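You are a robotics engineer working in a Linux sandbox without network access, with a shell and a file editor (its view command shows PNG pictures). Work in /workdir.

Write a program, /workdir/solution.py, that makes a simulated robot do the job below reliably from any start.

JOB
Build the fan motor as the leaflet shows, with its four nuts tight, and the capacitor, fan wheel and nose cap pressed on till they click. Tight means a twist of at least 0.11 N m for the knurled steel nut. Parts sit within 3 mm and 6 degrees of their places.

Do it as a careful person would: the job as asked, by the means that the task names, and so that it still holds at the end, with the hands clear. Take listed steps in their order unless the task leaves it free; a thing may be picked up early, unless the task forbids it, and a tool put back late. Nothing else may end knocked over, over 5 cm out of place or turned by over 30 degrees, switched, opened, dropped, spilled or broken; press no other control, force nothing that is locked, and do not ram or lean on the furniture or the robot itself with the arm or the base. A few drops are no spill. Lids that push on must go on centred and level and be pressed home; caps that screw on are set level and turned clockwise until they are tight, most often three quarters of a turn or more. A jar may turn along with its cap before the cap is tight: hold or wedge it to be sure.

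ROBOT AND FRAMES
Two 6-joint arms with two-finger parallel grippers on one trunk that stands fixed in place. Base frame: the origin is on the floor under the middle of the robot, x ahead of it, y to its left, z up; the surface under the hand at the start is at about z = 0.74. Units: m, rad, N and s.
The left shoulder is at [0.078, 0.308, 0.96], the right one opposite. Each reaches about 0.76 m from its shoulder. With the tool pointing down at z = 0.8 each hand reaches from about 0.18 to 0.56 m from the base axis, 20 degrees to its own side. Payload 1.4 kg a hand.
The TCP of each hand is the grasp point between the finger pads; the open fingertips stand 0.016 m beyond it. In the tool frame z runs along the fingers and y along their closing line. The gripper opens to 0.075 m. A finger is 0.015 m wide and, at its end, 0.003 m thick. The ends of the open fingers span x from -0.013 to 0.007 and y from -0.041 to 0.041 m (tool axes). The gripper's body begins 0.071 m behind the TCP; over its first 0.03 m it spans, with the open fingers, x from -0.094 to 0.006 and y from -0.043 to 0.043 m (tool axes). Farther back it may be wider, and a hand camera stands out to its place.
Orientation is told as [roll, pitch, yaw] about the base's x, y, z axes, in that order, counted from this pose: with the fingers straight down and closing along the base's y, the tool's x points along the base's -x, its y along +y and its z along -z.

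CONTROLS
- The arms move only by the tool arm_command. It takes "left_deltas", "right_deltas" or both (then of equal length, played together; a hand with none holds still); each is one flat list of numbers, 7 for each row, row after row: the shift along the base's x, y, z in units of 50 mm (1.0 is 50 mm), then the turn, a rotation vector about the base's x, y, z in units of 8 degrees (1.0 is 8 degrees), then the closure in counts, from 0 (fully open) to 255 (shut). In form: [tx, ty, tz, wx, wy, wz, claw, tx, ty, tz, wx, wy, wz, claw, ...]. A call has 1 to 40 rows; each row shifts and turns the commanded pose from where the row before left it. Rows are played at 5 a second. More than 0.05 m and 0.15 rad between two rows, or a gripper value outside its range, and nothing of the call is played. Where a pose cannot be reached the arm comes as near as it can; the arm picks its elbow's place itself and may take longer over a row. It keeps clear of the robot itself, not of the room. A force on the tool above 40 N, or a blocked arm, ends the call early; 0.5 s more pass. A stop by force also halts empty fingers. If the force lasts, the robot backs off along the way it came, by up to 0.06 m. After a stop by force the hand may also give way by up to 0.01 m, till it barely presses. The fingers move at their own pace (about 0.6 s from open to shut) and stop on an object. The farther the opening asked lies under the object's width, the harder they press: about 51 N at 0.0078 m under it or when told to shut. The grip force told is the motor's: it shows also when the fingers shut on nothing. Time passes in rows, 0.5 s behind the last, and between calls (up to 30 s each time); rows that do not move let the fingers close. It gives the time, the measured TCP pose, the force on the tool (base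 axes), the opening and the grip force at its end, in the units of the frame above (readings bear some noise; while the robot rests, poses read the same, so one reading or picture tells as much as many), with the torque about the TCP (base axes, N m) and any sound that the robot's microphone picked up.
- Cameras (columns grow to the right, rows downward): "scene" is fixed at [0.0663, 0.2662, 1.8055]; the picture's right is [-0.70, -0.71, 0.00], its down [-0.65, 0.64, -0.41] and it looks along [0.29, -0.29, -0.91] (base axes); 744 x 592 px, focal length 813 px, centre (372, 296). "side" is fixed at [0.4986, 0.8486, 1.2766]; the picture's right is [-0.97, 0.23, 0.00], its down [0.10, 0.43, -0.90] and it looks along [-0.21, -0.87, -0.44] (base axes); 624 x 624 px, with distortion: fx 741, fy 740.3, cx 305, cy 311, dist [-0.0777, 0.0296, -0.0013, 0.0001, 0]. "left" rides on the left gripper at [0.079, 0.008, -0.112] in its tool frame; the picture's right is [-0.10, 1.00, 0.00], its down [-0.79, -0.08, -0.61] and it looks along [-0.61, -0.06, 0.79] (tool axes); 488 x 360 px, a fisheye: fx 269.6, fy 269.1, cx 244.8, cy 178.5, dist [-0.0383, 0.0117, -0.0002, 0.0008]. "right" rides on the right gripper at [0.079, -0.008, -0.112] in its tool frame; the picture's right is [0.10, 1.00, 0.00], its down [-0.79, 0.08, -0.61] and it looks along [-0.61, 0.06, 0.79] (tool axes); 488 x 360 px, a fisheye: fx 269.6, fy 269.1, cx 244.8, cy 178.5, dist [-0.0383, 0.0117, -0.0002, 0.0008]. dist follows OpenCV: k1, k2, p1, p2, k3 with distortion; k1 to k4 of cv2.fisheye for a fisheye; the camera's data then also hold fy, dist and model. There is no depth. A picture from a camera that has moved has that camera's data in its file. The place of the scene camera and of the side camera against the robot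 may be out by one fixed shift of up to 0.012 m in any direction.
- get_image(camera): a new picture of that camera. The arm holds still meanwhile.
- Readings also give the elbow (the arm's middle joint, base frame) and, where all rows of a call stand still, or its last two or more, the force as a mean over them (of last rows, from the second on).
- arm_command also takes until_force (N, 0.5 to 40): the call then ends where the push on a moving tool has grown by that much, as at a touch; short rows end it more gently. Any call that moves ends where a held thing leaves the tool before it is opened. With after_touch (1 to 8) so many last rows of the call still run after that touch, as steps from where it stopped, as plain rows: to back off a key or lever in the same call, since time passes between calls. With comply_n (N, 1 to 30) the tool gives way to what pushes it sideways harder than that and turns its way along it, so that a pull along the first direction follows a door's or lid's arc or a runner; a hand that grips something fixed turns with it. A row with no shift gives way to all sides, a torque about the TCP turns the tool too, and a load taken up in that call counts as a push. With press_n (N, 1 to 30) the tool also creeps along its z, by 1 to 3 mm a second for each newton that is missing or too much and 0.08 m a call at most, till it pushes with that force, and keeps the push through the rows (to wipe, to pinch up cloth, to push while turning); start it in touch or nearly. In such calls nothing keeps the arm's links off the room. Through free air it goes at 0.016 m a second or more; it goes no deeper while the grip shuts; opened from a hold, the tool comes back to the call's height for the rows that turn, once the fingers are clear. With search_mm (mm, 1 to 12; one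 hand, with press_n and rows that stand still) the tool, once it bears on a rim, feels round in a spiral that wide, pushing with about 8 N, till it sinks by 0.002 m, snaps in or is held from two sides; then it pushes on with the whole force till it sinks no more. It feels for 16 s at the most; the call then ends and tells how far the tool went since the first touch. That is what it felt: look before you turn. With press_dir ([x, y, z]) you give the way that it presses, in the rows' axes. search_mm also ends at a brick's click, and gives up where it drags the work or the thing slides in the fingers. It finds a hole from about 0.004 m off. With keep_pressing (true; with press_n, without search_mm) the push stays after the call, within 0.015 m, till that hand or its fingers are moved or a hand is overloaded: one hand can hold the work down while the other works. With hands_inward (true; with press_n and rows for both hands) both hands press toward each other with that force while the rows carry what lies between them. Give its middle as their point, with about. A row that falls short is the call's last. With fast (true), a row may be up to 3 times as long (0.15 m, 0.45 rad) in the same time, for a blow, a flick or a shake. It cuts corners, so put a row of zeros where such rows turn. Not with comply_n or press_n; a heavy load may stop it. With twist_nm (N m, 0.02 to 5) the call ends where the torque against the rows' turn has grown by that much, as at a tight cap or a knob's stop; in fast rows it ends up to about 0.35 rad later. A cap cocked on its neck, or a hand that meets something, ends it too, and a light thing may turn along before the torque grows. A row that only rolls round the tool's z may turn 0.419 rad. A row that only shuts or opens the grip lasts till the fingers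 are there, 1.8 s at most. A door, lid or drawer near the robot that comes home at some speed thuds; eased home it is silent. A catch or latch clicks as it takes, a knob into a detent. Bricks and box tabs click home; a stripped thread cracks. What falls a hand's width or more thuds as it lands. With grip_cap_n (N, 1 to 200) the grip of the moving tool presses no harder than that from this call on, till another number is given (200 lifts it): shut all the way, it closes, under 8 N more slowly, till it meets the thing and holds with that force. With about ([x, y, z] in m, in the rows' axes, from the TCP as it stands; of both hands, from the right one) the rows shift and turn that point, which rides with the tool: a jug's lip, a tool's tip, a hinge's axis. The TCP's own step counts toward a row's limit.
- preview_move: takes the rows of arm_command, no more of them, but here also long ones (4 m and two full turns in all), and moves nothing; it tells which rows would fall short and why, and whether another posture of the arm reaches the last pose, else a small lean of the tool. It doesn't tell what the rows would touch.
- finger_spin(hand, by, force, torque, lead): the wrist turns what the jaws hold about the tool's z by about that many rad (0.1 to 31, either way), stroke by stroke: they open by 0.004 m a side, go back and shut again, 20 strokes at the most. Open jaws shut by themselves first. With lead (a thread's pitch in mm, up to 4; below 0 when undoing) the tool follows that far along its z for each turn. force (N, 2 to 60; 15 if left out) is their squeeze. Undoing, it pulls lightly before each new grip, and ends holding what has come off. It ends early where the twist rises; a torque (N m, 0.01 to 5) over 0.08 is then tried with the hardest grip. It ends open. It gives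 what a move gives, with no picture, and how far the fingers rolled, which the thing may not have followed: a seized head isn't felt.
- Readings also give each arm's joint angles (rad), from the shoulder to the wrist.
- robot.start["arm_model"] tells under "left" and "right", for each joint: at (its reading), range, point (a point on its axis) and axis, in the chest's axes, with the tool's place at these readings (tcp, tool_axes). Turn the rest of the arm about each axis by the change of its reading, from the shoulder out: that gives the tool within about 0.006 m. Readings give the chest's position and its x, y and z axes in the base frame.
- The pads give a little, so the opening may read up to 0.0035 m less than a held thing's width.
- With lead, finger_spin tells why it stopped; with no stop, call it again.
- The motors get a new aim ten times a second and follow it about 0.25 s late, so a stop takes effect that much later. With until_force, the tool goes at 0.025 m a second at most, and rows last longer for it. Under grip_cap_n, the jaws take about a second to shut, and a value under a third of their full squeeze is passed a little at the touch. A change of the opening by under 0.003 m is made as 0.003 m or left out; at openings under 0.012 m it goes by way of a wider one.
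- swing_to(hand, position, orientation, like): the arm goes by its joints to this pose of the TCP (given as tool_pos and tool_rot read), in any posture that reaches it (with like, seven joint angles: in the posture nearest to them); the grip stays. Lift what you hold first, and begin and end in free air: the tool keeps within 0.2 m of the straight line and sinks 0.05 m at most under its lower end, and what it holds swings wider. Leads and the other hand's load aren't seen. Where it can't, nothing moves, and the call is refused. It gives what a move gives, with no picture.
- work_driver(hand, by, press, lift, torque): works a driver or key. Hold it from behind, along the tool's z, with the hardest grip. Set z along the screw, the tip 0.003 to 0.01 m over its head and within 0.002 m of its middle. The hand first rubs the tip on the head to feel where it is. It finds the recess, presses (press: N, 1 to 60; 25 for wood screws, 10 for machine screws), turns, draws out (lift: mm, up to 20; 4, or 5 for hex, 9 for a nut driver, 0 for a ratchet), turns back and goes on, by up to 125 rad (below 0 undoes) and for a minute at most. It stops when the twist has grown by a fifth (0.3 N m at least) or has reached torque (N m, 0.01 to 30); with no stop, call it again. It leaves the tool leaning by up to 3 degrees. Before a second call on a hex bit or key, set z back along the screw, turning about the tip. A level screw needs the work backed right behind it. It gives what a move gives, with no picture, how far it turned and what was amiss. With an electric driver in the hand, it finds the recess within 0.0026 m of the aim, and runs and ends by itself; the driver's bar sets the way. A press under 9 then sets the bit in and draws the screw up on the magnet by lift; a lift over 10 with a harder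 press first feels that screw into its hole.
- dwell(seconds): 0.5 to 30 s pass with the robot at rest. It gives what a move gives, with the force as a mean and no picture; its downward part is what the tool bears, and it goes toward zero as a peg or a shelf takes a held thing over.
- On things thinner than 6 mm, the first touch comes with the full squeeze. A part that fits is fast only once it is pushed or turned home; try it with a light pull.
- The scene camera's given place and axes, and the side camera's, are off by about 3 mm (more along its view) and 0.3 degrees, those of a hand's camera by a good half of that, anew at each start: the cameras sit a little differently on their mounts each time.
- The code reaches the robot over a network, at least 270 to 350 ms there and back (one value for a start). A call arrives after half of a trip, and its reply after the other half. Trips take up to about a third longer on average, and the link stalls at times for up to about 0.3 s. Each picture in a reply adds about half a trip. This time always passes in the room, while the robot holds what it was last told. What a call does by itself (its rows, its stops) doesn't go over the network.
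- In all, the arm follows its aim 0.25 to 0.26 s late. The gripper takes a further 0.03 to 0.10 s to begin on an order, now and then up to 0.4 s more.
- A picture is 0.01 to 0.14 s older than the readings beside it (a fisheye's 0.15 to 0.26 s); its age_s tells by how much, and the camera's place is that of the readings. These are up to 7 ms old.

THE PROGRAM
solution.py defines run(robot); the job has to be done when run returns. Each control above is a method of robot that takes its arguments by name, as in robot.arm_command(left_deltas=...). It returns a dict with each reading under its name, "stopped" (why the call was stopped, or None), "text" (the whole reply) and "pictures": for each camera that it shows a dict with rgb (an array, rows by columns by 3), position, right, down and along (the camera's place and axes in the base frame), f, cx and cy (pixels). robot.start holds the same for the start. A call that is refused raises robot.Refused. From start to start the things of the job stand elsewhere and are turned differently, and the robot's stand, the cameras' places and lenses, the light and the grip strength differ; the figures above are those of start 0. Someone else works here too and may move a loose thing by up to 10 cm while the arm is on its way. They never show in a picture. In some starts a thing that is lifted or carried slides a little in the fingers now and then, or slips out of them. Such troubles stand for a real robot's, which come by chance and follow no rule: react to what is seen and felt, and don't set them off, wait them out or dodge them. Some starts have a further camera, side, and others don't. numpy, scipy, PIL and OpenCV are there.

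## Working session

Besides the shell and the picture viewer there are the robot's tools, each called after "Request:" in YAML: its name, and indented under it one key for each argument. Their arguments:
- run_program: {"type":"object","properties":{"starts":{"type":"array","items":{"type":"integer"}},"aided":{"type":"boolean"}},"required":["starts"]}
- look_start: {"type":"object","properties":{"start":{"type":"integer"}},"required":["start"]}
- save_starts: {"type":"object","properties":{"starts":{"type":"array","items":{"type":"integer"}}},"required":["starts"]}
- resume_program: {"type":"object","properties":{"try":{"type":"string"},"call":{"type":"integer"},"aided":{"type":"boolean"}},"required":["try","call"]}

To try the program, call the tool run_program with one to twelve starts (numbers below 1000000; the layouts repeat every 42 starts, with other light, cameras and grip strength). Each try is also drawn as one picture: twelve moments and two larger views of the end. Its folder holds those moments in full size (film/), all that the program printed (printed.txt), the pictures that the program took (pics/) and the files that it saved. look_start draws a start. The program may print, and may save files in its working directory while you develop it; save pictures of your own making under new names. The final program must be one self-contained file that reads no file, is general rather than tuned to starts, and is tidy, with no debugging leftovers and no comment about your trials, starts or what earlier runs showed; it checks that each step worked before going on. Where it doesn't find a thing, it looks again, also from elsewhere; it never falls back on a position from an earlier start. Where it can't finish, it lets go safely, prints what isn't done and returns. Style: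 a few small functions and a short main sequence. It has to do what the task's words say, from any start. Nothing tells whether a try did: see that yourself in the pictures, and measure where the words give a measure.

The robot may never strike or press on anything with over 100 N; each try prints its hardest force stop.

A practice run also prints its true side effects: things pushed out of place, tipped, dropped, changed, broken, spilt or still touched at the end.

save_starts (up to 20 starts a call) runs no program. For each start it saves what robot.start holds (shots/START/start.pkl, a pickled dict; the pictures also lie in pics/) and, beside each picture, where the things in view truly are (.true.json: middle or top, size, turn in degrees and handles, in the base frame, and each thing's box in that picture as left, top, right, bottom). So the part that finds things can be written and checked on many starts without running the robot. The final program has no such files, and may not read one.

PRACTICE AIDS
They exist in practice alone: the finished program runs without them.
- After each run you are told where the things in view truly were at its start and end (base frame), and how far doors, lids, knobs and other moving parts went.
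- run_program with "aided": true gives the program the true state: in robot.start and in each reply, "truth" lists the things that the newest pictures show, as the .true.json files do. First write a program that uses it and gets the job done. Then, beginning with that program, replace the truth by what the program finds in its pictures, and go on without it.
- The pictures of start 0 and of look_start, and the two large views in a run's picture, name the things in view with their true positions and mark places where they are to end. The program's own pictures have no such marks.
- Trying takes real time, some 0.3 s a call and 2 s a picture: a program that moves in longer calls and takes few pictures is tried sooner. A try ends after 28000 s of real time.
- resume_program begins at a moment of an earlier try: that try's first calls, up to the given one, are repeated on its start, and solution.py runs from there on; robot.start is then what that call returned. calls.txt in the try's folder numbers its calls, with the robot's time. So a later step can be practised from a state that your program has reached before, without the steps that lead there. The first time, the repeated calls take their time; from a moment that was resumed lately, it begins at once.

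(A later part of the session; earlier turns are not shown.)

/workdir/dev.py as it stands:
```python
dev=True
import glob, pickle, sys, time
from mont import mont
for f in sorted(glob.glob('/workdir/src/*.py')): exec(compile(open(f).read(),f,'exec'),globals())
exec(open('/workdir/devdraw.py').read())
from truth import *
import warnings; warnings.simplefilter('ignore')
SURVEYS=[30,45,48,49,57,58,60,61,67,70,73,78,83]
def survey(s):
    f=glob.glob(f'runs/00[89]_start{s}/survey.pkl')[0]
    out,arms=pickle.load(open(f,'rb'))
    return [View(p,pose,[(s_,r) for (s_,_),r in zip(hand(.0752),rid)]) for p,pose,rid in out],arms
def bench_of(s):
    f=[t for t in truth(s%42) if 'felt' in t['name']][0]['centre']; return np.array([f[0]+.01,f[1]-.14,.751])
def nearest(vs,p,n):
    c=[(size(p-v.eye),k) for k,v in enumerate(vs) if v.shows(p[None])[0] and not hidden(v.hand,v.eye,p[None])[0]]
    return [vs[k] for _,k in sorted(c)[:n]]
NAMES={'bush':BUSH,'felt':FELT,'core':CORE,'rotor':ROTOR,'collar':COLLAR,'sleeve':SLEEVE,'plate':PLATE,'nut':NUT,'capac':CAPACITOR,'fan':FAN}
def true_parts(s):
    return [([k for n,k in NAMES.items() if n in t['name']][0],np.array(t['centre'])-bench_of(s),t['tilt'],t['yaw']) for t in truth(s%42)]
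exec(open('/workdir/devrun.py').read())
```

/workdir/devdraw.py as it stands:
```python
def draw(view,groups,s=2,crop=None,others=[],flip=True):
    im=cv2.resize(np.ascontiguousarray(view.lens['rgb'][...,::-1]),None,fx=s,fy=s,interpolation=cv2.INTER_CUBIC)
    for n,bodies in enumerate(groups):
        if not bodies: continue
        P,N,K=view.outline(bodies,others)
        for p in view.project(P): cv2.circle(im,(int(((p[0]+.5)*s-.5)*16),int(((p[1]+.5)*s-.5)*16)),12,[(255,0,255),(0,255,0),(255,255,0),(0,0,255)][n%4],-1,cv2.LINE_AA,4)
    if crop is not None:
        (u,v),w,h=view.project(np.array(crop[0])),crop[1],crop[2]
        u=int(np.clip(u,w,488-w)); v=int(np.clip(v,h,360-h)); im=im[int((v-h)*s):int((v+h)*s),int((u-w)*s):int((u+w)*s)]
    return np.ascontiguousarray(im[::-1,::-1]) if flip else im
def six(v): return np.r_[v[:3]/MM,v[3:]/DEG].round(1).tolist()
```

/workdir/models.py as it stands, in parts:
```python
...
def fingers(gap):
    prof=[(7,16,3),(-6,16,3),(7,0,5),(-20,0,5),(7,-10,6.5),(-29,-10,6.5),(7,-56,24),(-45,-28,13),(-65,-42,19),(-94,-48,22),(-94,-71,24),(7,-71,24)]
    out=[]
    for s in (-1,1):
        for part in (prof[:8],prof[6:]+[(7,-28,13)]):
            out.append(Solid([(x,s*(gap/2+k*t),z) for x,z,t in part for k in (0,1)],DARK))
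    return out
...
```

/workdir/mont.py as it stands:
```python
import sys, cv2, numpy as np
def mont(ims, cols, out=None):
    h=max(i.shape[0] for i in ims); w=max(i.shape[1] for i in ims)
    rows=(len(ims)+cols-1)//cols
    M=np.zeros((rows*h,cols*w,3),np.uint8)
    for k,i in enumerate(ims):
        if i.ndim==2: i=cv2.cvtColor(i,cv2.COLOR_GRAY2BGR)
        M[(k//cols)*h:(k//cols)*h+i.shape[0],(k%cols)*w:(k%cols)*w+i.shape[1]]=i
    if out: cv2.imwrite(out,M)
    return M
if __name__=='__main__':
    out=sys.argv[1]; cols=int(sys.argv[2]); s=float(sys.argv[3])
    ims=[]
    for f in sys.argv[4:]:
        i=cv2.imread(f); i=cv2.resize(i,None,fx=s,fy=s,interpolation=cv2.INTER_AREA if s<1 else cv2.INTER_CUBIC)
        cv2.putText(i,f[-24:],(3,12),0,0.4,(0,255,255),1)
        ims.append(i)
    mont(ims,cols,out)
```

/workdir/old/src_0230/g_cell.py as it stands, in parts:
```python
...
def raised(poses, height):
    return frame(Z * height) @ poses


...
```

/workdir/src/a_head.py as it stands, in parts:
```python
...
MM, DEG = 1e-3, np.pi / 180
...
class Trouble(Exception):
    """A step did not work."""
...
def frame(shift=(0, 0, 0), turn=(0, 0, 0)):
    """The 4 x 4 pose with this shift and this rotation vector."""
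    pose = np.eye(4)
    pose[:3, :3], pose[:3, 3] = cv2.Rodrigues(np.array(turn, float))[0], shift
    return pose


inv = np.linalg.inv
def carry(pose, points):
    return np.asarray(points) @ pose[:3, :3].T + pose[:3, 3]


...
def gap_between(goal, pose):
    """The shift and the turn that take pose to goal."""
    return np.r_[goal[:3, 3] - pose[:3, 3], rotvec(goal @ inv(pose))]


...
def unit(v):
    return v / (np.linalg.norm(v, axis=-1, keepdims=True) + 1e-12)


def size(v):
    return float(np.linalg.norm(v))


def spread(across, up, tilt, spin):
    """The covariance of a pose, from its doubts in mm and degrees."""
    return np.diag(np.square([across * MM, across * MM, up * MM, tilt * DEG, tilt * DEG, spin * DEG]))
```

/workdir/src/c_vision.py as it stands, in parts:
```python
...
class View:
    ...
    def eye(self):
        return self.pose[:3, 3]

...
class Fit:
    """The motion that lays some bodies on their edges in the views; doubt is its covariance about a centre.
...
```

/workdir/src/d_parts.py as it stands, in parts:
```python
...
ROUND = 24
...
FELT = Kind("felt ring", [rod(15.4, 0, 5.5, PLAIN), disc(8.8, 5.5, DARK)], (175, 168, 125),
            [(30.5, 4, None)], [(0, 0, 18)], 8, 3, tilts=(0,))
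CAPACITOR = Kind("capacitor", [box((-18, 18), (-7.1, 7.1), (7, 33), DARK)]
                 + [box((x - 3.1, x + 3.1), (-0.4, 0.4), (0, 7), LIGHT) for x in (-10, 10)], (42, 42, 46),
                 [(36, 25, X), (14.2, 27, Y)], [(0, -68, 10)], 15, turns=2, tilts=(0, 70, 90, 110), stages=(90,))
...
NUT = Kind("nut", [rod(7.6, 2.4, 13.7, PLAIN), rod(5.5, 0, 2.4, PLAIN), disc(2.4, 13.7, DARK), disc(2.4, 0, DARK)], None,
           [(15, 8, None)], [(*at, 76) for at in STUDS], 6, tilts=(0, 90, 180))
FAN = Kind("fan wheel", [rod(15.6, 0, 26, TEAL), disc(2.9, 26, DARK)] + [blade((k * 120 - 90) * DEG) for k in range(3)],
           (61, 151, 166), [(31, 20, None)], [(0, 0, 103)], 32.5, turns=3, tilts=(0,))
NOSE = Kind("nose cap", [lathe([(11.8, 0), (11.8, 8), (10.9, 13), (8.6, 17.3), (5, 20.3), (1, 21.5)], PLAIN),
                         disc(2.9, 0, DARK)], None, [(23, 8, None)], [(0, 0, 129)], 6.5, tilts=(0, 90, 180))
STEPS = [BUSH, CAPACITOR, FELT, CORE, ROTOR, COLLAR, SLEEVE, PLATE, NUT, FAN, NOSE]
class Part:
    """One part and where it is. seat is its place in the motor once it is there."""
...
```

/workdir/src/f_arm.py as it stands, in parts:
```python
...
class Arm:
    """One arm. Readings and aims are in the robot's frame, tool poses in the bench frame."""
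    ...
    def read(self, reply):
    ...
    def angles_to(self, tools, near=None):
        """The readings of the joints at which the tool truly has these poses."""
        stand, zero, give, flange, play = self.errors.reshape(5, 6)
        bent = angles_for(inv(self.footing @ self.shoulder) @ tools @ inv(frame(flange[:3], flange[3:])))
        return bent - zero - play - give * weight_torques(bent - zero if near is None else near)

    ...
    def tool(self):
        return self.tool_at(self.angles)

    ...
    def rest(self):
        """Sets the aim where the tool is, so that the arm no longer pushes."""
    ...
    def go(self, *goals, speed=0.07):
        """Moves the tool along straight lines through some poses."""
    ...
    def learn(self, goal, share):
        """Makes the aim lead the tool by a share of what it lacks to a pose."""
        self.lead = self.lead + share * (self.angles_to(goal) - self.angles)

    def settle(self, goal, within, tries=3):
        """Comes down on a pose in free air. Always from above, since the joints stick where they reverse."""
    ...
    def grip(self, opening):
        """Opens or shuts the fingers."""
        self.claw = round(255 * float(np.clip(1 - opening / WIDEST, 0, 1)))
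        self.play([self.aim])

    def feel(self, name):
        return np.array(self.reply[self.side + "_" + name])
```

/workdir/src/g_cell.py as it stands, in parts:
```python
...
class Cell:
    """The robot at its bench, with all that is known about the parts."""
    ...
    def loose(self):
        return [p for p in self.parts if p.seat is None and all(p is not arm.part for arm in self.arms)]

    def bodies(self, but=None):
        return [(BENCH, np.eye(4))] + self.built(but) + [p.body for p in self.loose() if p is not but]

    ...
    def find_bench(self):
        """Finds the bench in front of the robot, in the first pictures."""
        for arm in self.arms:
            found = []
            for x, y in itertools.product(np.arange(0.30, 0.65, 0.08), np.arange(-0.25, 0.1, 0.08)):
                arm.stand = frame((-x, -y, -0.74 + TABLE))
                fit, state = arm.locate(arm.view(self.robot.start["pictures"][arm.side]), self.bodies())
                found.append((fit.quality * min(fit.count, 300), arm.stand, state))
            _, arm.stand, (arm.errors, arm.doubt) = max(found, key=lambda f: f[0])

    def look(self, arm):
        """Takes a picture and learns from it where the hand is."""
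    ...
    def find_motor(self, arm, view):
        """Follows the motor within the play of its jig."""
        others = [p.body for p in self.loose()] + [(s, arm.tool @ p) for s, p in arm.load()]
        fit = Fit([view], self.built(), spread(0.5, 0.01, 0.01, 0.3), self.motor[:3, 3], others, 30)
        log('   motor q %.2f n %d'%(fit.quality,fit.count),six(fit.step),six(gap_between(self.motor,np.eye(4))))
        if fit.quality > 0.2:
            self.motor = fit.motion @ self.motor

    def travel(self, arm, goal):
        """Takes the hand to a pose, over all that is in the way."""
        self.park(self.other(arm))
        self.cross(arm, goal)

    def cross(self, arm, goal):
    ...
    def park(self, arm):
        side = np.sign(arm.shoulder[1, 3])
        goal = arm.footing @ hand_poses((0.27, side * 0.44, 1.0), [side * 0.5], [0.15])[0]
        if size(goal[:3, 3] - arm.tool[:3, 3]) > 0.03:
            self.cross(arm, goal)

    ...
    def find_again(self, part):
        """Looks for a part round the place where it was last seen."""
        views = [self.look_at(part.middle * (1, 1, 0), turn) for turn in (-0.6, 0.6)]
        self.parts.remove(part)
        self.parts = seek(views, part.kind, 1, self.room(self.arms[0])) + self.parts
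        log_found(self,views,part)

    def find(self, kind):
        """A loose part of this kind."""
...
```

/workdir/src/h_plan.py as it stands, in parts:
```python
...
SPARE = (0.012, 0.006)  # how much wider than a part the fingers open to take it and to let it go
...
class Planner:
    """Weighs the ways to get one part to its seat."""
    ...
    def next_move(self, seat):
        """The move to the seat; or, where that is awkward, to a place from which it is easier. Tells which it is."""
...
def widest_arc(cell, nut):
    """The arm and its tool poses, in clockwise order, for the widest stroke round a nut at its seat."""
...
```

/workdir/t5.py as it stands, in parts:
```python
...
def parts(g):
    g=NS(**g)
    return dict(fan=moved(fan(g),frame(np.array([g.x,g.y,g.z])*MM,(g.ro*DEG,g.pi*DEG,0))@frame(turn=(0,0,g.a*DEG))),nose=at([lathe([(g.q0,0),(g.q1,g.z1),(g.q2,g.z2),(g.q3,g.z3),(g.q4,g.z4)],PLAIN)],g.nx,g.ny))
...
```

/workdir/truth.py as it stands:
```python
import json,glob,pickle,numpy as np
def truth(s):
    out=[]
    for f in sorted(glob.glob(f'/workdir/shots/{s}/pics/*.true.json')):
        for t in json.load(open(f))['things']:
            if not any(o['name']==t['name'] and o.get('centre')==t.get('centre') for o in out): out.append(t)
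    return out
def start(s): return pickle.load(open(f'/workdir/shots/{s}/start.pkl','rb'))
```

```bash
cd /workdir && cat > src/i_work.py <<'E'
# ---------------------------------------------------------------- taking and setting down

class Lost(Trouble):
    """A part is not where it was thought to be."""


def refit(cell, views, part, doubt):
    """Corrects the pose of a part that is not in the motor."""
    fit = Fit(views, [part.body], doubt, part.middle, cell.bodies(but=part))
    log('  refit',part.kind.name,'q %.2f n %d'%(fit.quality,fit.count),six(fit.step))
    if fit.quality > 0.3:
        part.pose = fit.motion @ part.pose
    log_shot(cell,views[-1],part,'%.2f'%fit.quality)
    return fit.quality


def pick(cell, part, move):
    """Takes a part up."""
    arm, kind, views = move.arm, part.kind, []
    top, tilt = carry(part.pose, kind.corners)[:, 2].max(), 1 if kind in (CAPACITOR, FAN) else 0.2
    grasp = part.pose @ inv(move.hold)
    arm.grip(min(arm.opening, move.width + SPARE[0]))
    cell.travel(arm, raised(grasp, max(0.03, top + 0.03 - grasp[2, 3])))
    arm.grip(move.width + SPARE[0])
    for height, doubt in (0.012, 2), (0, 1):
        if refit(cell, [cell.look(arm)], part, spread(doubt, 0.2, tilt, 2 * doubt)) < 0.25:
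            raise Lost("the %s is not where it was" % kind.name)
        arm.settle(raised(part.pose @ inv(move.hold), height), 1.2 * MM)
    arm.grip(move.width - 3.5 * MM if kind is FELT else 0)
    log('  gap %.1f force %.1f'%(arm.opening*1000,arm.feel('grip_force')))
    if not -4.5 * MM < arm.opening - move.width < 2 * MM or arm.feel("grip_force") < 1.5:
        raise Lost("the fingers missed the %s" % kind.name)
    refit(cell, [cell.look(arm)], part, spread(1, 0.2, tilt, 2))
    arm.part, arm.hold, arm.clicked, low = part, inv(arm.tool) @ part.pose, False, arm.tool
    log('  hold off plan',six(gap_between(arm.hold,move.hold)))
    arm.go(raised(low, 0.014))
    if arm.tool[2, 3] < low[2, 3] + 0.003:
        raise Trouble("the %s does not come up" % kind.name)
    arm.go(raised(low, 0.035))
    watch(cell, arm)


def watch(cell, arm):
    """Looks where the hand and the motor are, and whether the part has slid in the fingers."""
    part, view = arm.part, cell.look(arm)
    if arm.opening < min(width for width, _, _ in part.kind.grips) - 4.5 * MM:
        raise Lost("the %s slipped from the fingers" % part.kind.name)
    if size(arm.tool[:2, 3]) < 0.1:
        cell.find_motor(arm, view)
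    part.pose, turn = arm.tool @ arm.hold, np.kron(np.eye(2), arm.tool[:3, :3])
    doubts = [turn @ np.diag(np.square([slide * MM, 0.2 * MM, slide * MM, 0.3 * DEG, 3 * slide * DEG, 0.3 * DEG])) @ turn.T
              + spread(0, slide, 0, 0) for slide in (0.15, 2)]
    firm, slid = (Fit([view], [part.body], doubt, part.middle, cell.bodies(but=part), 100) for doubt in doubts)
    log('  watch firm %.2f n %d'%(firm.quality,firm.count),six(firm.step),'slid %.2f'%slid.quality,six(slid.step))
    fit = slid if slid.quality > 1.3 * firm.quality + 0.05 else firm
    if fit.quality > 0.3:
        part.pose = fit.motion @ part.pose
        arm.hold = inv(arm.tool) @ part.pose
    log_shot(cell,view,part,'%.2f %.2f'%(firm.quality,slid.quality))


def holding(arm, pose, height=0.0):
    """The tool pose that holds the part so high above a pose."""
    return raised(pose @ inv(arm.hold), height)


def height_over(arm, pose):
    return (arm.tool @ arm.hold - pose)[2, 3]


def let_go(arm):
    """Opens the fingers a little and draws the hand up."""
    if arm.part:
        arm.part.pose = arm.tool @ arm.hold
    arm.rest()
    arm.grip(arm.opening + SPARE[1] + MM)
    arm.part = None
    arm.go(raised(arm.tool, 0.03))


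def set_down(cell, arm, pose):
    """Sets the held part down in a free place."""
    cell.travel(arm, holding(arm, pose, 0.03))
    watch(cell, arm)
    arm.settle(holding(arm, pose, 0.008), 2 * MM)
    arm.go(holding(arm, pose, -MM), speed=0.02)
    let_go(arm)


# ---------------------------------------------------------------- putting parts in

NUDGES = np.array([(0, 0), (0, 0), (0.9, 0), (-0.9, 0), (0, 0.8), (0, -0.8), (1.8, 0), (-1.8, 0)]) * MM


def rub(arm, goal):
    """Circles round a tool pose, so that the part finds its hole."""
    circle = np.arange(9) * np.pi / 4
    arm.go(*[frame((0.003 * np.cos(a), 0.003 * np.sin(a), 0)) @ goal for a in circle], goal)


def sink(arm, pose, height):
    """Lowers the held part to a height above a pose; tells whether it got there."""
    goal = holding(arm, pose, height)
    arm.go(goal, speed=0.015)
    log('  sink to %.1f'%(height*1000),six(gap_between(arm.tool@arm.hold,pose)),arm.feel('force'))
    if height_over(arm, pose) > height + 0.003:
        rub(arm, goal)
        log('  rubbed     ',six(gap_between(arm.tool@arm.hold,pose)),arm.feel('force'))
    lack = height_over(arm, pose) - height
    arm.learn(raised(goal, lack), 0.3)
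    return lack < 0.003


def hover(cell, arm, seat, height, nudge):
    """Holds the part at a height over its seat, nudged along and across the line of sight. Gives the pose aimed at."""
    for _ in range(2):
        watch(cell, arm)
        across = unit(arm.tool[:3, 1] * (1, 1, 0))
        pose = frame(nudge @ [np.cross(across, Z), across]) @ cell.motor @ seat
        arm.settle(holding(arm, pose, height), 0.8 * MM, 2)
    log('  hover',nudge*1000,six(gap_between(arm.tool@arm.hold,pose)))
    return pose


def lower(cell, arm, seat, end):
    """Lowers the held part into its seat in short steps. Where it catches, lifts it a little and tries again."""
    level = arm.part.kind.depth
    for nudge in NUDGES:
        pose = hover(cell, arm, seat, level + 0.003, nudge)
        level = min(level, height_over(arm, pose))
        while sink(arm, pose, max(level - 0.006, end)):
            if level - 0.006 <= end:
                return
            level = height_over(arm, pose)
        level = height_over(arm, pose) + 0.5 * MM
        arm.go(raised(arm.tool, 0.01))
    raise Trouble("the %s does not go in" % arm.part.kind.name)


def press_home(cell, arm, seat):
    """Pushes the held part down till it clicks."""
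    pose = cell.motor @ seat
    for depth in np.arange(0, 0.036, 0.002):
        if arm.clicked:
            return
        if arm.feel("force")[2] > 31 or height_over(arm, pose) < -0.008:
            break
        arm.go(holding(arm, pose, -depth))
        log('  press %.0f'%(depth*1000),six(gap_between(arm.tool@arm.hold,pose)),arm.feel('force'),arm.clicked)
    raise Trouble("the %s does not click" % arm.part.kind.name)


def start_nut(cell, arm, seat):
    """Sets the held nut on its stud and turns it into the thread."""
    for nudge in NUDGES:
        pose = hover(cell, arm, seat, NUT.depth + 0.002, nudge)
        arm.go(holding(arm, pose, MM), speed=0.015)
        log('  nut down',six(gap_between(arm.tool@arm.hold,pose)),arm.feel('force'))
        rub(arm, holding(arm, pose, MM))
        watch(cell, arm)
        miss = gap_between(arm.part.pose, cell.motor @ seat)
        log('  nut rubbed',six(miss),arm.feel('force'))
        if size(miss[:2]) < 1.5 * MM and miss[2] < NUT.depth - 0.8 * MM:
            return arm.go(*[holding(arm, pose @ frame(turn=-Z * turn), MM) for turn in (0.4, 0.8)])
        arm.go(raised(arm.tool, 0.01))
    raise Trouble("a nut does not go on its stud")


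def check_seat(cell, arm, part):
    """Makes sure that a part is in its seat; gives how far above it."""
    view, part.pose = cell.look(arm), cell.motor @ part.seat
    cell.find_motor(arm, view)
    lift = 0.0025 * (part.kind is NUT)
    fit = Fit([view], [(part.kind.solids, raised(part.pose, lift))], spread(0.3, 2, 1, 1), part.middle, cell.bodies(but=part))
    log('  seated q %.2f n %d'%(fit.quality,fit.count),six(fit.step))
    log_shot(cell,view,part,'seat %.2f'%fit.quality,fit.motion@raised(part.pose,lift))
    return lift + fit.step[2]


def insert(cell, arm, goal):
    """Puts the held part into the motor."""
    part, kind = arm.part, arm.part.kind
    seat = raised(inv(cell.motor) @ goal, -kind.drop)
    cell.travel(arm, holding(arm, cell.motor @ seat, kind.depth + 0.012))
    if kind is NUT:
        start_nut(cell, arm, seat)
    else:
        lower(cell, arm, seat, kind.drop)
    if kind in (CAPACITOR, FAN, NOSE):
        press_home(cell, arm, seat)
    let_go(arm)
    part.seat = seat
    check_seat(cell, arm, part)


def tighten(cell, nut):
    """Turns a nut down in strokes till it takes well over the torque that counts as tight."""
    arm, arc = widest_arc(cell, nut)
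    width, lift, idle = NUT.grips[0][0], 0.0045, []
    log('  arc',len(arc),tool_txt(arm,arc[0]),tool_txt(arm,arc[-1]))
    arm.grip(width + SPARE[1] + MM)
    cell.travel(arm, raised(arc[0], 0.03))
    cell.look(arm)
    arm.settle(raised(arc[0], 0.018), MM)
    for stroke in range(int(9 * ROUND / (len(arc) - 1))):
        if stroke % 3 == 0:
            lift = check_seat(cell, arm, nut)
            arm.settle(raised(arc[0], lift), MM, 2)
        tools = raised(arc, lift - MM)
        arm.grip(0)
        if arm.opening < width - 4.5 * MM:
            raise Lost("a nut came off its stud")
        arm.go(tools[1])
        twist_now = arm.feel("moment")[2]
        tight = lift < 1.5 * MM and len(idle) > 2 and twist_now > np.median(idle) + 0.14
        idle.append(twist_now)
        arm.go(*tools[2:3 if tight else None])
        log('  stroke',stroke,'lift %.2f'%(lift*1000),'Mz',twist_now,arm.feel('moment')[2],six(gap_between(arm.tool,tools[2 if tight else -1]))[:3],arm.feel('force'),'gap %.1f'%(arm.opening*1000),arm.reply.get('heard',''))
        if tight:
            return let_go(arm)
        arm.grip(width + SPARE[1] + MM)
        arm.go(*raised(arc[-2::-1], lift))
    raise Trouble("a nut does not get tight")


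# ---------------------------------------------------------------- the job

def clear_hands(cell, home):
    """After a mishap: puts what a hand holds back where it came from, and lifts the hands."""
    for arm in cell.arms:
        if arm.part and arm.opening > 0.004:
            arm.rest()
            arm.go(raised(arm.tool, 0.02))
            set_down(cell, arm, home)
        elif arm.tool[2, 3] < 0.17:
            let_go(arm)
        arm.part = None


def install(cell, kind, seat):
    """Gets a part into its seat, by as many moves as that takes."""
    for _ in range(9):
        part = cell.find(kind)
        home = part.pose
        try:
            move, direct = Planner(cell, part).next_move(seat)
            log_move(part,move,direct)
            pick(cell, part, move)
            if direct:
                insert(cell, move.arm, move.goal)
                return tighten(cell, part) if kind is NUT else None
            set_down(cell, move.arm, move.goal)
        except Trouble as trouble:
            print("trying again:", trouble)
            log_trouble(cell,trouble)
            clear_hands(cell, home)
        if part.seat is not None:
            return
        cell.find_again(part)
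    raise Trouble("the %s could not be put in" % kind.name)


def run(robot):
    cell = Cell(robot)
    steps = [(kind, seat) for kind in STEPS for seat in kind.seats]
    try:
        cell.find_bench()
        while steps:
            install(cell, *steps[0])
            steps.pop(0)
    except Trouble as trouble:
        print("stopped:", trouble, "- not done:", ", ".join(kind.name for kind, _ in steps))
    for arm in cell.arms:
        cell.park(arm)
E
cat > devrun.py <<'E'
import pickle, time, os, sys, traceback
np.set_printoptions(suppress=True,linewidth=200)
T0=time.time()
class Spy:
    def __init__(s,r,n=0): s._r=r; s.n=n; s.start=r.start; s.Refused=r.Refused; s.t=0
    def __getattr__(s,name):
        f=getattr(s._r,name)
        def g(**k):
            s.n+=1
            try: out=f(**k)
            except s.Refused as e: log('REFUSED',name,str(e)[:200]); raise
            s.t=out.get('time',s.t)
            if out.get('heard'): log('  HEARD',out['heard'],'call',s.n)
            return out
        return g
KINDS={k.name:k for k in STEPS}
def save(cell,name):
    st=dict(n=cell.robot.n,motor=cell.motor,parts=[(p.kind.name,p.pose,p.seat) for p in cell.parts],
        arms=[{k:(cell.parts.index(v) if k=='part' and v else {a:b for a,b in v.items() if a!='pictures'} if k=='reply' else v) for k,v in a.__dict__.items() if k!='robot'} for a in cell.arms])
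    pickle.dump(st,open(f'ck_{name}.pkl','wb')); log('CHECKPOINT',name,'call',cell.robot.n,'t',cell.robot.t,'real',round(time.time()-T0),'cpu',round(time.process_time()))
def load(robot,path):
    st=pickle.load(open(path,'rb')); cell=Cell.__new__(Cell); cell.robot=Spy(robot,st['n']); cell.motor=st['motor']; cell.parts=[]; cell.turns=itertools.cycle((.9,-.9,0))
    for n,pose,seat in st['parts']: p=Part(KINDS[n],pose); p.seat=seat; cell.parts.append(p)
    cell.arms=[]
    for d in st['arms']:
        a=Arm.__new__(Arm); a.__dict__.update(d); a.robot=cell.robot; a.__dict__.setdefault('lead',np.zeros(6)); a.__dict__.setdefault('clicked',False)
        if a.part is not None: a.part=cell.parts[a.part]
        cell.arms.append(a)
    return cell
def tool_txt(arm,T):
    y=T[:3,1]; h=np.arctan2(-y[0],y[1])
    return '%s head %d lean %d q %s'%(arm.side,h/DEG,np.arctan2(T[:2,2]@[np.cos(h),np.sin(h)],-T[2,2])/DEG,arm.angles_to(T).round(1).tolist())
SHOTS=[]; NAME=['x']
LOG=open('log.txt','w') if 'dev' not in globals() else None
def log(*a):
    if LOG: print(*a,file=LOG,flush=True)
def pose_txt(p): return '%s at %s tilt %d yaw %d'%(p.kind.name,(p.middle*1000).round().tolist(),np.arccos(np.clip(p.pose[2,2],-1,1))/DEG,np.arctan2(p.pose[1,0],p.pose[0,0])/DEG)
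def log_move(part,m,direct): log('MOVE','direct' if direct else 'stage','%.1f'%m.cost,pose_txt(part),tool_txt(m.arm,part.pose@inv(m.hold)),'->',tool_txt(m.arm,m.goal@inv(m.hold)),'' if direct else pose_txt(Part(part.kind,m.goal)))
def keep_views(views,name): pickle.dump([({k:(cv2.imencode('.png',x)[1] if k=='rgb' else x) for k,x in v.lens.items()},v.pose,[p for _,p in v.riders]) for v in views],open(name,'wb'))
def log_survey(cell,views):
    for p in cell.loose(): log('  found',pose_txt(p),'q %.2f'%p.q)
    keep_views(views,'views_%d.pkl'%cell.robot.n); save(cell,'survey%d'%cell.robot.n)
def log_found(cell,views,part):
    p=cell.parts[0]; new=p.kind is part.kind and p.seat is None and not hasattr(p,'old'); log('  again',pose_txt(p) if new else 'none','q %.2f'%getattr(p,'q',0))
    for q in cell.parts: q.old=1
    keep_views(views,'views_%d.pkl'%cell.robot.n)
    for v in views: log_shot(cell,v,p if new else part,'again')
def log_trouble(cell,t):
    log('TROUBLE',t,'call',cell.robot.n); save(cell,'trouble%d'%cell.robot.n)
def log_shot(cell,view,part,text,pose=None):
    if not LOG: return
    pose=part.pose if pose is None else pose; r=max(40,min(80,int(part.kind.radius*1000*2.2)))
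    im=draw(view,[[(part.kind.solids,pose)]],100/r,(carry(pose,part.kind.middle),r,r),[]); im=cv2.resize(im,(200,200))
    cv2.putText(im,'%d %s'%(cell.robot.n,text),(3,13),0,.45,(0,255,255),1,cv2.LINE_AA); SHOTS.append(im)
def dump(name='shots.jpg',cols=7):
    if not SHOTS: return
    M=np.zeros(((len(SHOTS)+cols-1)//cols*200,cols*200,3),np.uint8)
    for k,i in enumerate(SHOTS): M[k//cols*200:k//cols*200+200,k%cols*200:k%cols*200+200]=i
    cv2.imwrite(name,M); SHOTS.clear()
def chatty():
    loc=Arm.locate
    def locate(self,*a,**k):
        fit,st=loc(self,*a,**k); log('   look q %.2f n %d'%(fit.quality,fit.count),six(fit.step)); return fit,st
    Arm.locate=locate
def go_on(cell,only=None,stop=None):
    """dev main loop: installs what is not yet seated"""
    for n,(kind,k) in enumerate([(kind,k) for kind in STEPS for k in range(len(kind.seats))]):
        if k<sum(p.kind is kind and p.seat is not None for p in cell.parts) or only and kind not in only: continue
        name='%02d%s'%(n,kind.name.split()[-1]); log('=====',name)
        try: install(cell,kind,kind.seats[k])
        except Exception as e:
            log('FAILED',traceback.format_exc()); print('FAILED',name,repr(e)); save(cell,'fail'); return
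        finally: dump('s_%s.jpg'%name)
        save(cell,name)
        if stop and name.startswith(stop): break
    for arm in cell.arms: cell.park(arm)
    print('done')
def begin(robot):
    cell=Cell(Spy(robot)); cell.find_bench(); chatty(); return cell
E
sed -i 's/^def nearest.*$/def nearest(vs,p,n):/' dev.py
python3 - <<'E'
s=open('/workdir/src/g_cell.py').read()
s=s.replace('''            _, arm.stand, (arm.errors, arm.doubt) = max(found, key=lambda f: f[0])
''','''            _, arm.stand, (arm.errors, arm.doubt) = max(found, key=lambda f: f[0])
            arm.rest()
''')
open('/workdir/src/g_cell.py','w').write(s)
E
cat > t20.py <<'E'
exec(open('dev.py').read())
log=print
class R: start=None; Refused=Exception
cell=load(R,'runs/010_start0/ck_survey.pkl')
for kind in STEPS:
    for seat in kind.seats:
        part=[p for p in cell.loose() if p.kind is kind][0]
        for k in range(4):
            t=time.time(); m,direct=Planner(cell,part).next_move(seat); log_move(part,m,direct); print('   %.1fs'%(time.time()-t))
            part.pose=m.goal
            if direct: break
        part.seat=seat
        if kind is NUT: t=time.time(); arm,arc=widest_arc(cell,part); print('  arc',len(arc),tool_txt(arm,arc[0]),tool_txt(arm,arc[-1]),'%.1fs'%(time.time()-t))
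E
python3 t20.py
```

```text
MOVE direct 2.2 bronze bush at [-49.0, 123.0, 10.0] tilt 0 yaw 0 left head -29 lean 20 q [-0.5, 0.5, 0.5, 0.2, -0.0, -0.0] -> left head -45 lean 19 q [-0.7, 0.8, -0.1, 0.5, -0.1, 0.1] 
   4.2s
MOVE stage 20.6 capacitor at [-177.0, 12.0, 7.0] tilt 91 yaw 173 left head -96 lean -20 q [-1.1, 1.0, -0.2, 1.1, 0.1, 0.5] -> left head 90 lean -21 q [0.3, 0.4, 0.9, 0.3, -0.4, -1.2] capacitor at [-150.0, 280.0, 7.0] tilt 90 yaw 0
   1.2s
MOVE direct 11.8 capacitor at [-150.0, 280.0, 7.0] tilt 90 yaw 0 right head 90 lean 50 q [1.1, 1.0, -0.2, -0.1, 0.3, -0.3] -> right head -90 lean -40 q [0.2, 0.7, 0.4, 0.3, 0.6, 1.8] 
   1.3s
MOVE direct 5.7 felt ring at [-10.0, 140.0, 10.0] tilt 1 yaw 0 left head -135 lean -30 q [-0.8, 0.7, 0.3, 0.4, 0.5, 1.6] -> left head 44 lean -29 q [-0.4, 1.3, -0.8, 1.2, -0.5, -1.2] 
   9.6s
MOVE direct 1.6 core at [22.0, 229.0, 18.0] tilt 0 yaw 108 left head 18 lean 20 q [-0.2, 0.6, 0.3, 0.3, 0.2, -0.5] -> left head -90 lean 20 q [-0.7, 0.8, -0.2, 0.7, -0.3, 0.9] 
   0.2s
MOVE direct 1.5 rotor at [-171.0, 60.0, 34.0] tilt 0 yaw 0 left head -60 lean 20 q [-0.9, 0.1, 0.6, 0.4, -0.1, 0.1] -> left head -44 lean 20 q [-0.7, 0.7, -0.2, 0.7, -0.1, 0.1] 
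   0.6s
MOVE direct 2.8 red collar at [95.0, 75.0, 7.0] tilt 0 yaw 0 left head -30 lean 20 q [-0.5, 1.0, -0.3, 0.5, -0.1, 0.0] -> left head -45 lean 19 q [-0.7, 0.7, -0.2, 0.6, -0.1, 0.1] 
   3.8s
MOVE direct 1.8 sleeve at [-51.0, 198.0, 9.0] tilt 0 yaw 0 left head -14 lean 20 q [-0.3, 0.4, 0.7, 0.1, -0.0, -0.1] -> left head -60 lean 20 q [-0.7, 0.9, -0.4, 0.7, -0.2, 0.3] 
   1.7s
MOVE direct 2.0 sleeve at [-94.0, -104.0, 9.0] tilt 0 yaw 0 left head -60 lean 25 q [-1.0, 0.8, -0.0, 0.3, -0.1, 0.0] -> left head -59 lean 25 q [-0.6, 0.5, 0.2, 0.4, -0.2, 0.3] 
   2.9s
MOVE direct 2.3 sleeve at [-63.0, 297.0, 9.0] tilt 0 yaw 0 left head 0 lean -20 q [-0.0, 0.9, -0.0, 1.0, -0.0, -0.0] -> left head 59 lean -19 q [-0.4, 1.0, -0.5, 1.1, -0.4, -1.5] 
   2.8s
MOVE direct 3.1 sleeve at [88.0, 230.0, 9.0] tilt 0 yaw 0 left head 0 lean 30 q [-0.2, 0.7, 0.3, 0.1, 0.1, -0.2] -> left head 14 lean 29 q [-0.9, 0.8, -0.2, 0.7, 0.4, -1.1] 
   3.2s
MOVE direct 1.5 bearing plate at [60.0, -170.0, 12.0] tilt 0 yaw 0 right head 29 lean 20 q [0.3, 0.7, 0.1, 0.4, 0.1, -0.3] -> right head 29 lean 20 q [0.7, 0.7, -0.1, 0.6, -0.1, 0.1] 
   0.6s
MOVE direct 2.9 nut at [-100.0, -266.0, 8.0] tilt 0 yaw 0 right head 14 lean 25 q [0.1, 0.2, 1.0, -0.1, 0.0, -0.2] -> right head 74 lean 24 q [0.6, 0.7, -0.1, 0.6, 0.3, -0.7] 
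   8.4s
  arc 10 right head 59 lean 10 q [0.6, 0.9, -0.5, 1.0, 0.0, -0.5] right head -75 lean 10 q [0.6, 0.9, -0.5, 1.2, -0.2, 1.9] 0.9s
MOVE direct 3.0 nut at [0.0, -153.0, 8.0] tilt 0 yaw 0 right head 15 lean 25 q [0.4, 0.5, 0.5, 0.1, -0.1, 0.1] -> right head 29 lean 24 q [0.8, 0.6, -0.0, 0.5, -0.1, 0.2] 
   7.3s
  arc 11 left head 45 lean 24 q [-0.7, 0.7, -0.2, 1.0, 0.4, -1.6] left head -105 lean 25 q [-0.6, 0.6, -0.1, 0.8, -0.4, 1.2] 0.8s
MOVE direct 2.9 nut at [-101.0, -182.0, 8.0] tilt 0 yaw 0 right head 29 lean 20 q [0.4, 0.3, 0.9, 0.0, 0.0, -0.1] -> right head 74 lean 20 q [0.7, 0.9, -0.5, 0.9, 0.2, -0.6] 
   5.2s
  arc 11 right head 105 lean 10 q [0.7, 1.1, -0.9, 1.3, 0.1, -1.1] right head -45 lean 10 q [0.7, 1.1, -0.9, 1.3, -0.2, 1.4] 0.8s
MOVE direct 2.7 nut at [-94.0, -312.0, 8.0] tilt 0 yaw 0 right head 0 lean 20 q [-0.1, 0.2, 0.9, 0.0, -0.0, -0.1] -> right head 75 lean 19 q [0.6, 0.6, -0.0, 0.7, 0.2, -0.7] 
   5.5s
  arc 11 right head 119 lean 25 q [0.6, 0.7, -0.2, 1.0, 0.4, -1.5] right head -30 lean 25 q [0.7, 0.6, -0.1, 0.8, -0.4, 1.2] 0.8s
MOVE direct 1.2 fan wheel at [15.0, -328.0, 17.0] tilt 4 yaw 50 right head -9 lean 20 q [-0.1, 0.5, 0.4, 0.2, 0.0, 0.0] -> right head 59 lean 21 q [0.7, 0.6, -0.2, 0.8, 0.1, -0.4] 
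   0.3s
MOVE direct 2.3 nose cap at [-136.0, -393.0, 13.0] tilt 0 yaw 0 right head -45 lean 20 q [-0.4, 0.2, 1.0, 0.0, -0.2, 0.4] -> right head 44 lean 19 q [0.7, 0.6, -0.3, 0.8, 0.0, -0.1] 
   2.1s
```

```bash
cd /workdir && ls && wc -l src/*.py *.py
```

```text
ba.py
ba0.pkl
ba0.py
ba1.pkl
ba_after.pkl
ba_before.pkl
ba_parts.pkl
build.py
cal0.py
calib.pkl
dev.py
devdraw.py
devrun.py
edge0.py
exp1.py
exp2.py
geo0.py
lib0.py
models.py
mont.py
o1.txt
o2.txt
old
pics
poses6.pkl
runs
shots
solution.py
src
start0
t1.py
t10.py
t11.py
t12.py
t13.py
t14.py
t15.py
t16.py
t17.py
t18.py
t19.py
t2.py
t20.py
t21.py
t22.py
t23.py
t24.py
t3.py
t4.py
t5.py
t6.py
t7.py
t8.py
t9.py
truth.py
v
x1.py
x2.py
x3.py
x4.py
x5.py
x6.py
x7.py
x_survey.py
    75 src/a_head.py
    77 src/b_shape.py
   138 src/c_vision.py
   135 src/d_parts.py
    44 src/e_chain.py
    93 src/e_find.py
   164 src/f_arm.py
   153 src/g_cell.py
   143 src/h_plan.py
   274 src/i_work.py
    46 ba.py
    31 ba0.py
     4 build.py
    29 cal0.py
    21 dev.py
    11 devdraw.py
    79 devrun.py
   100 edge0.py
    34 exp1.py
    28 exp2.py
    20 geo0.py
   117 lib0.py
    28 models.py
    18 mont.py
  1105 solution.py
    14 t1.py
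    15 t10.py
    13 t11.py
    11 t12.py
    18 t13.py
     9 t14.py
    15 t15.py
    15 t16.py
    13 t17.py
    11 t18.py
     6 t19.py
    24 t2.py
    13 t20.py
    12 t21.py
    23 t22.py
     9 t23.py
    14 t24.py
    16 t3.py
    31 t4.py
    26 t5.py
    19 t6.py
    25 t7.py
    43 t8.py
    21 t9.py
     8 truth.py
     3 x1.py
    13 x2.py
    14 x3.py
    10 x4.py
    22 x5.py
    13 x6.py
    23 x7.py
    12 x_survey.py
  3501 total
```

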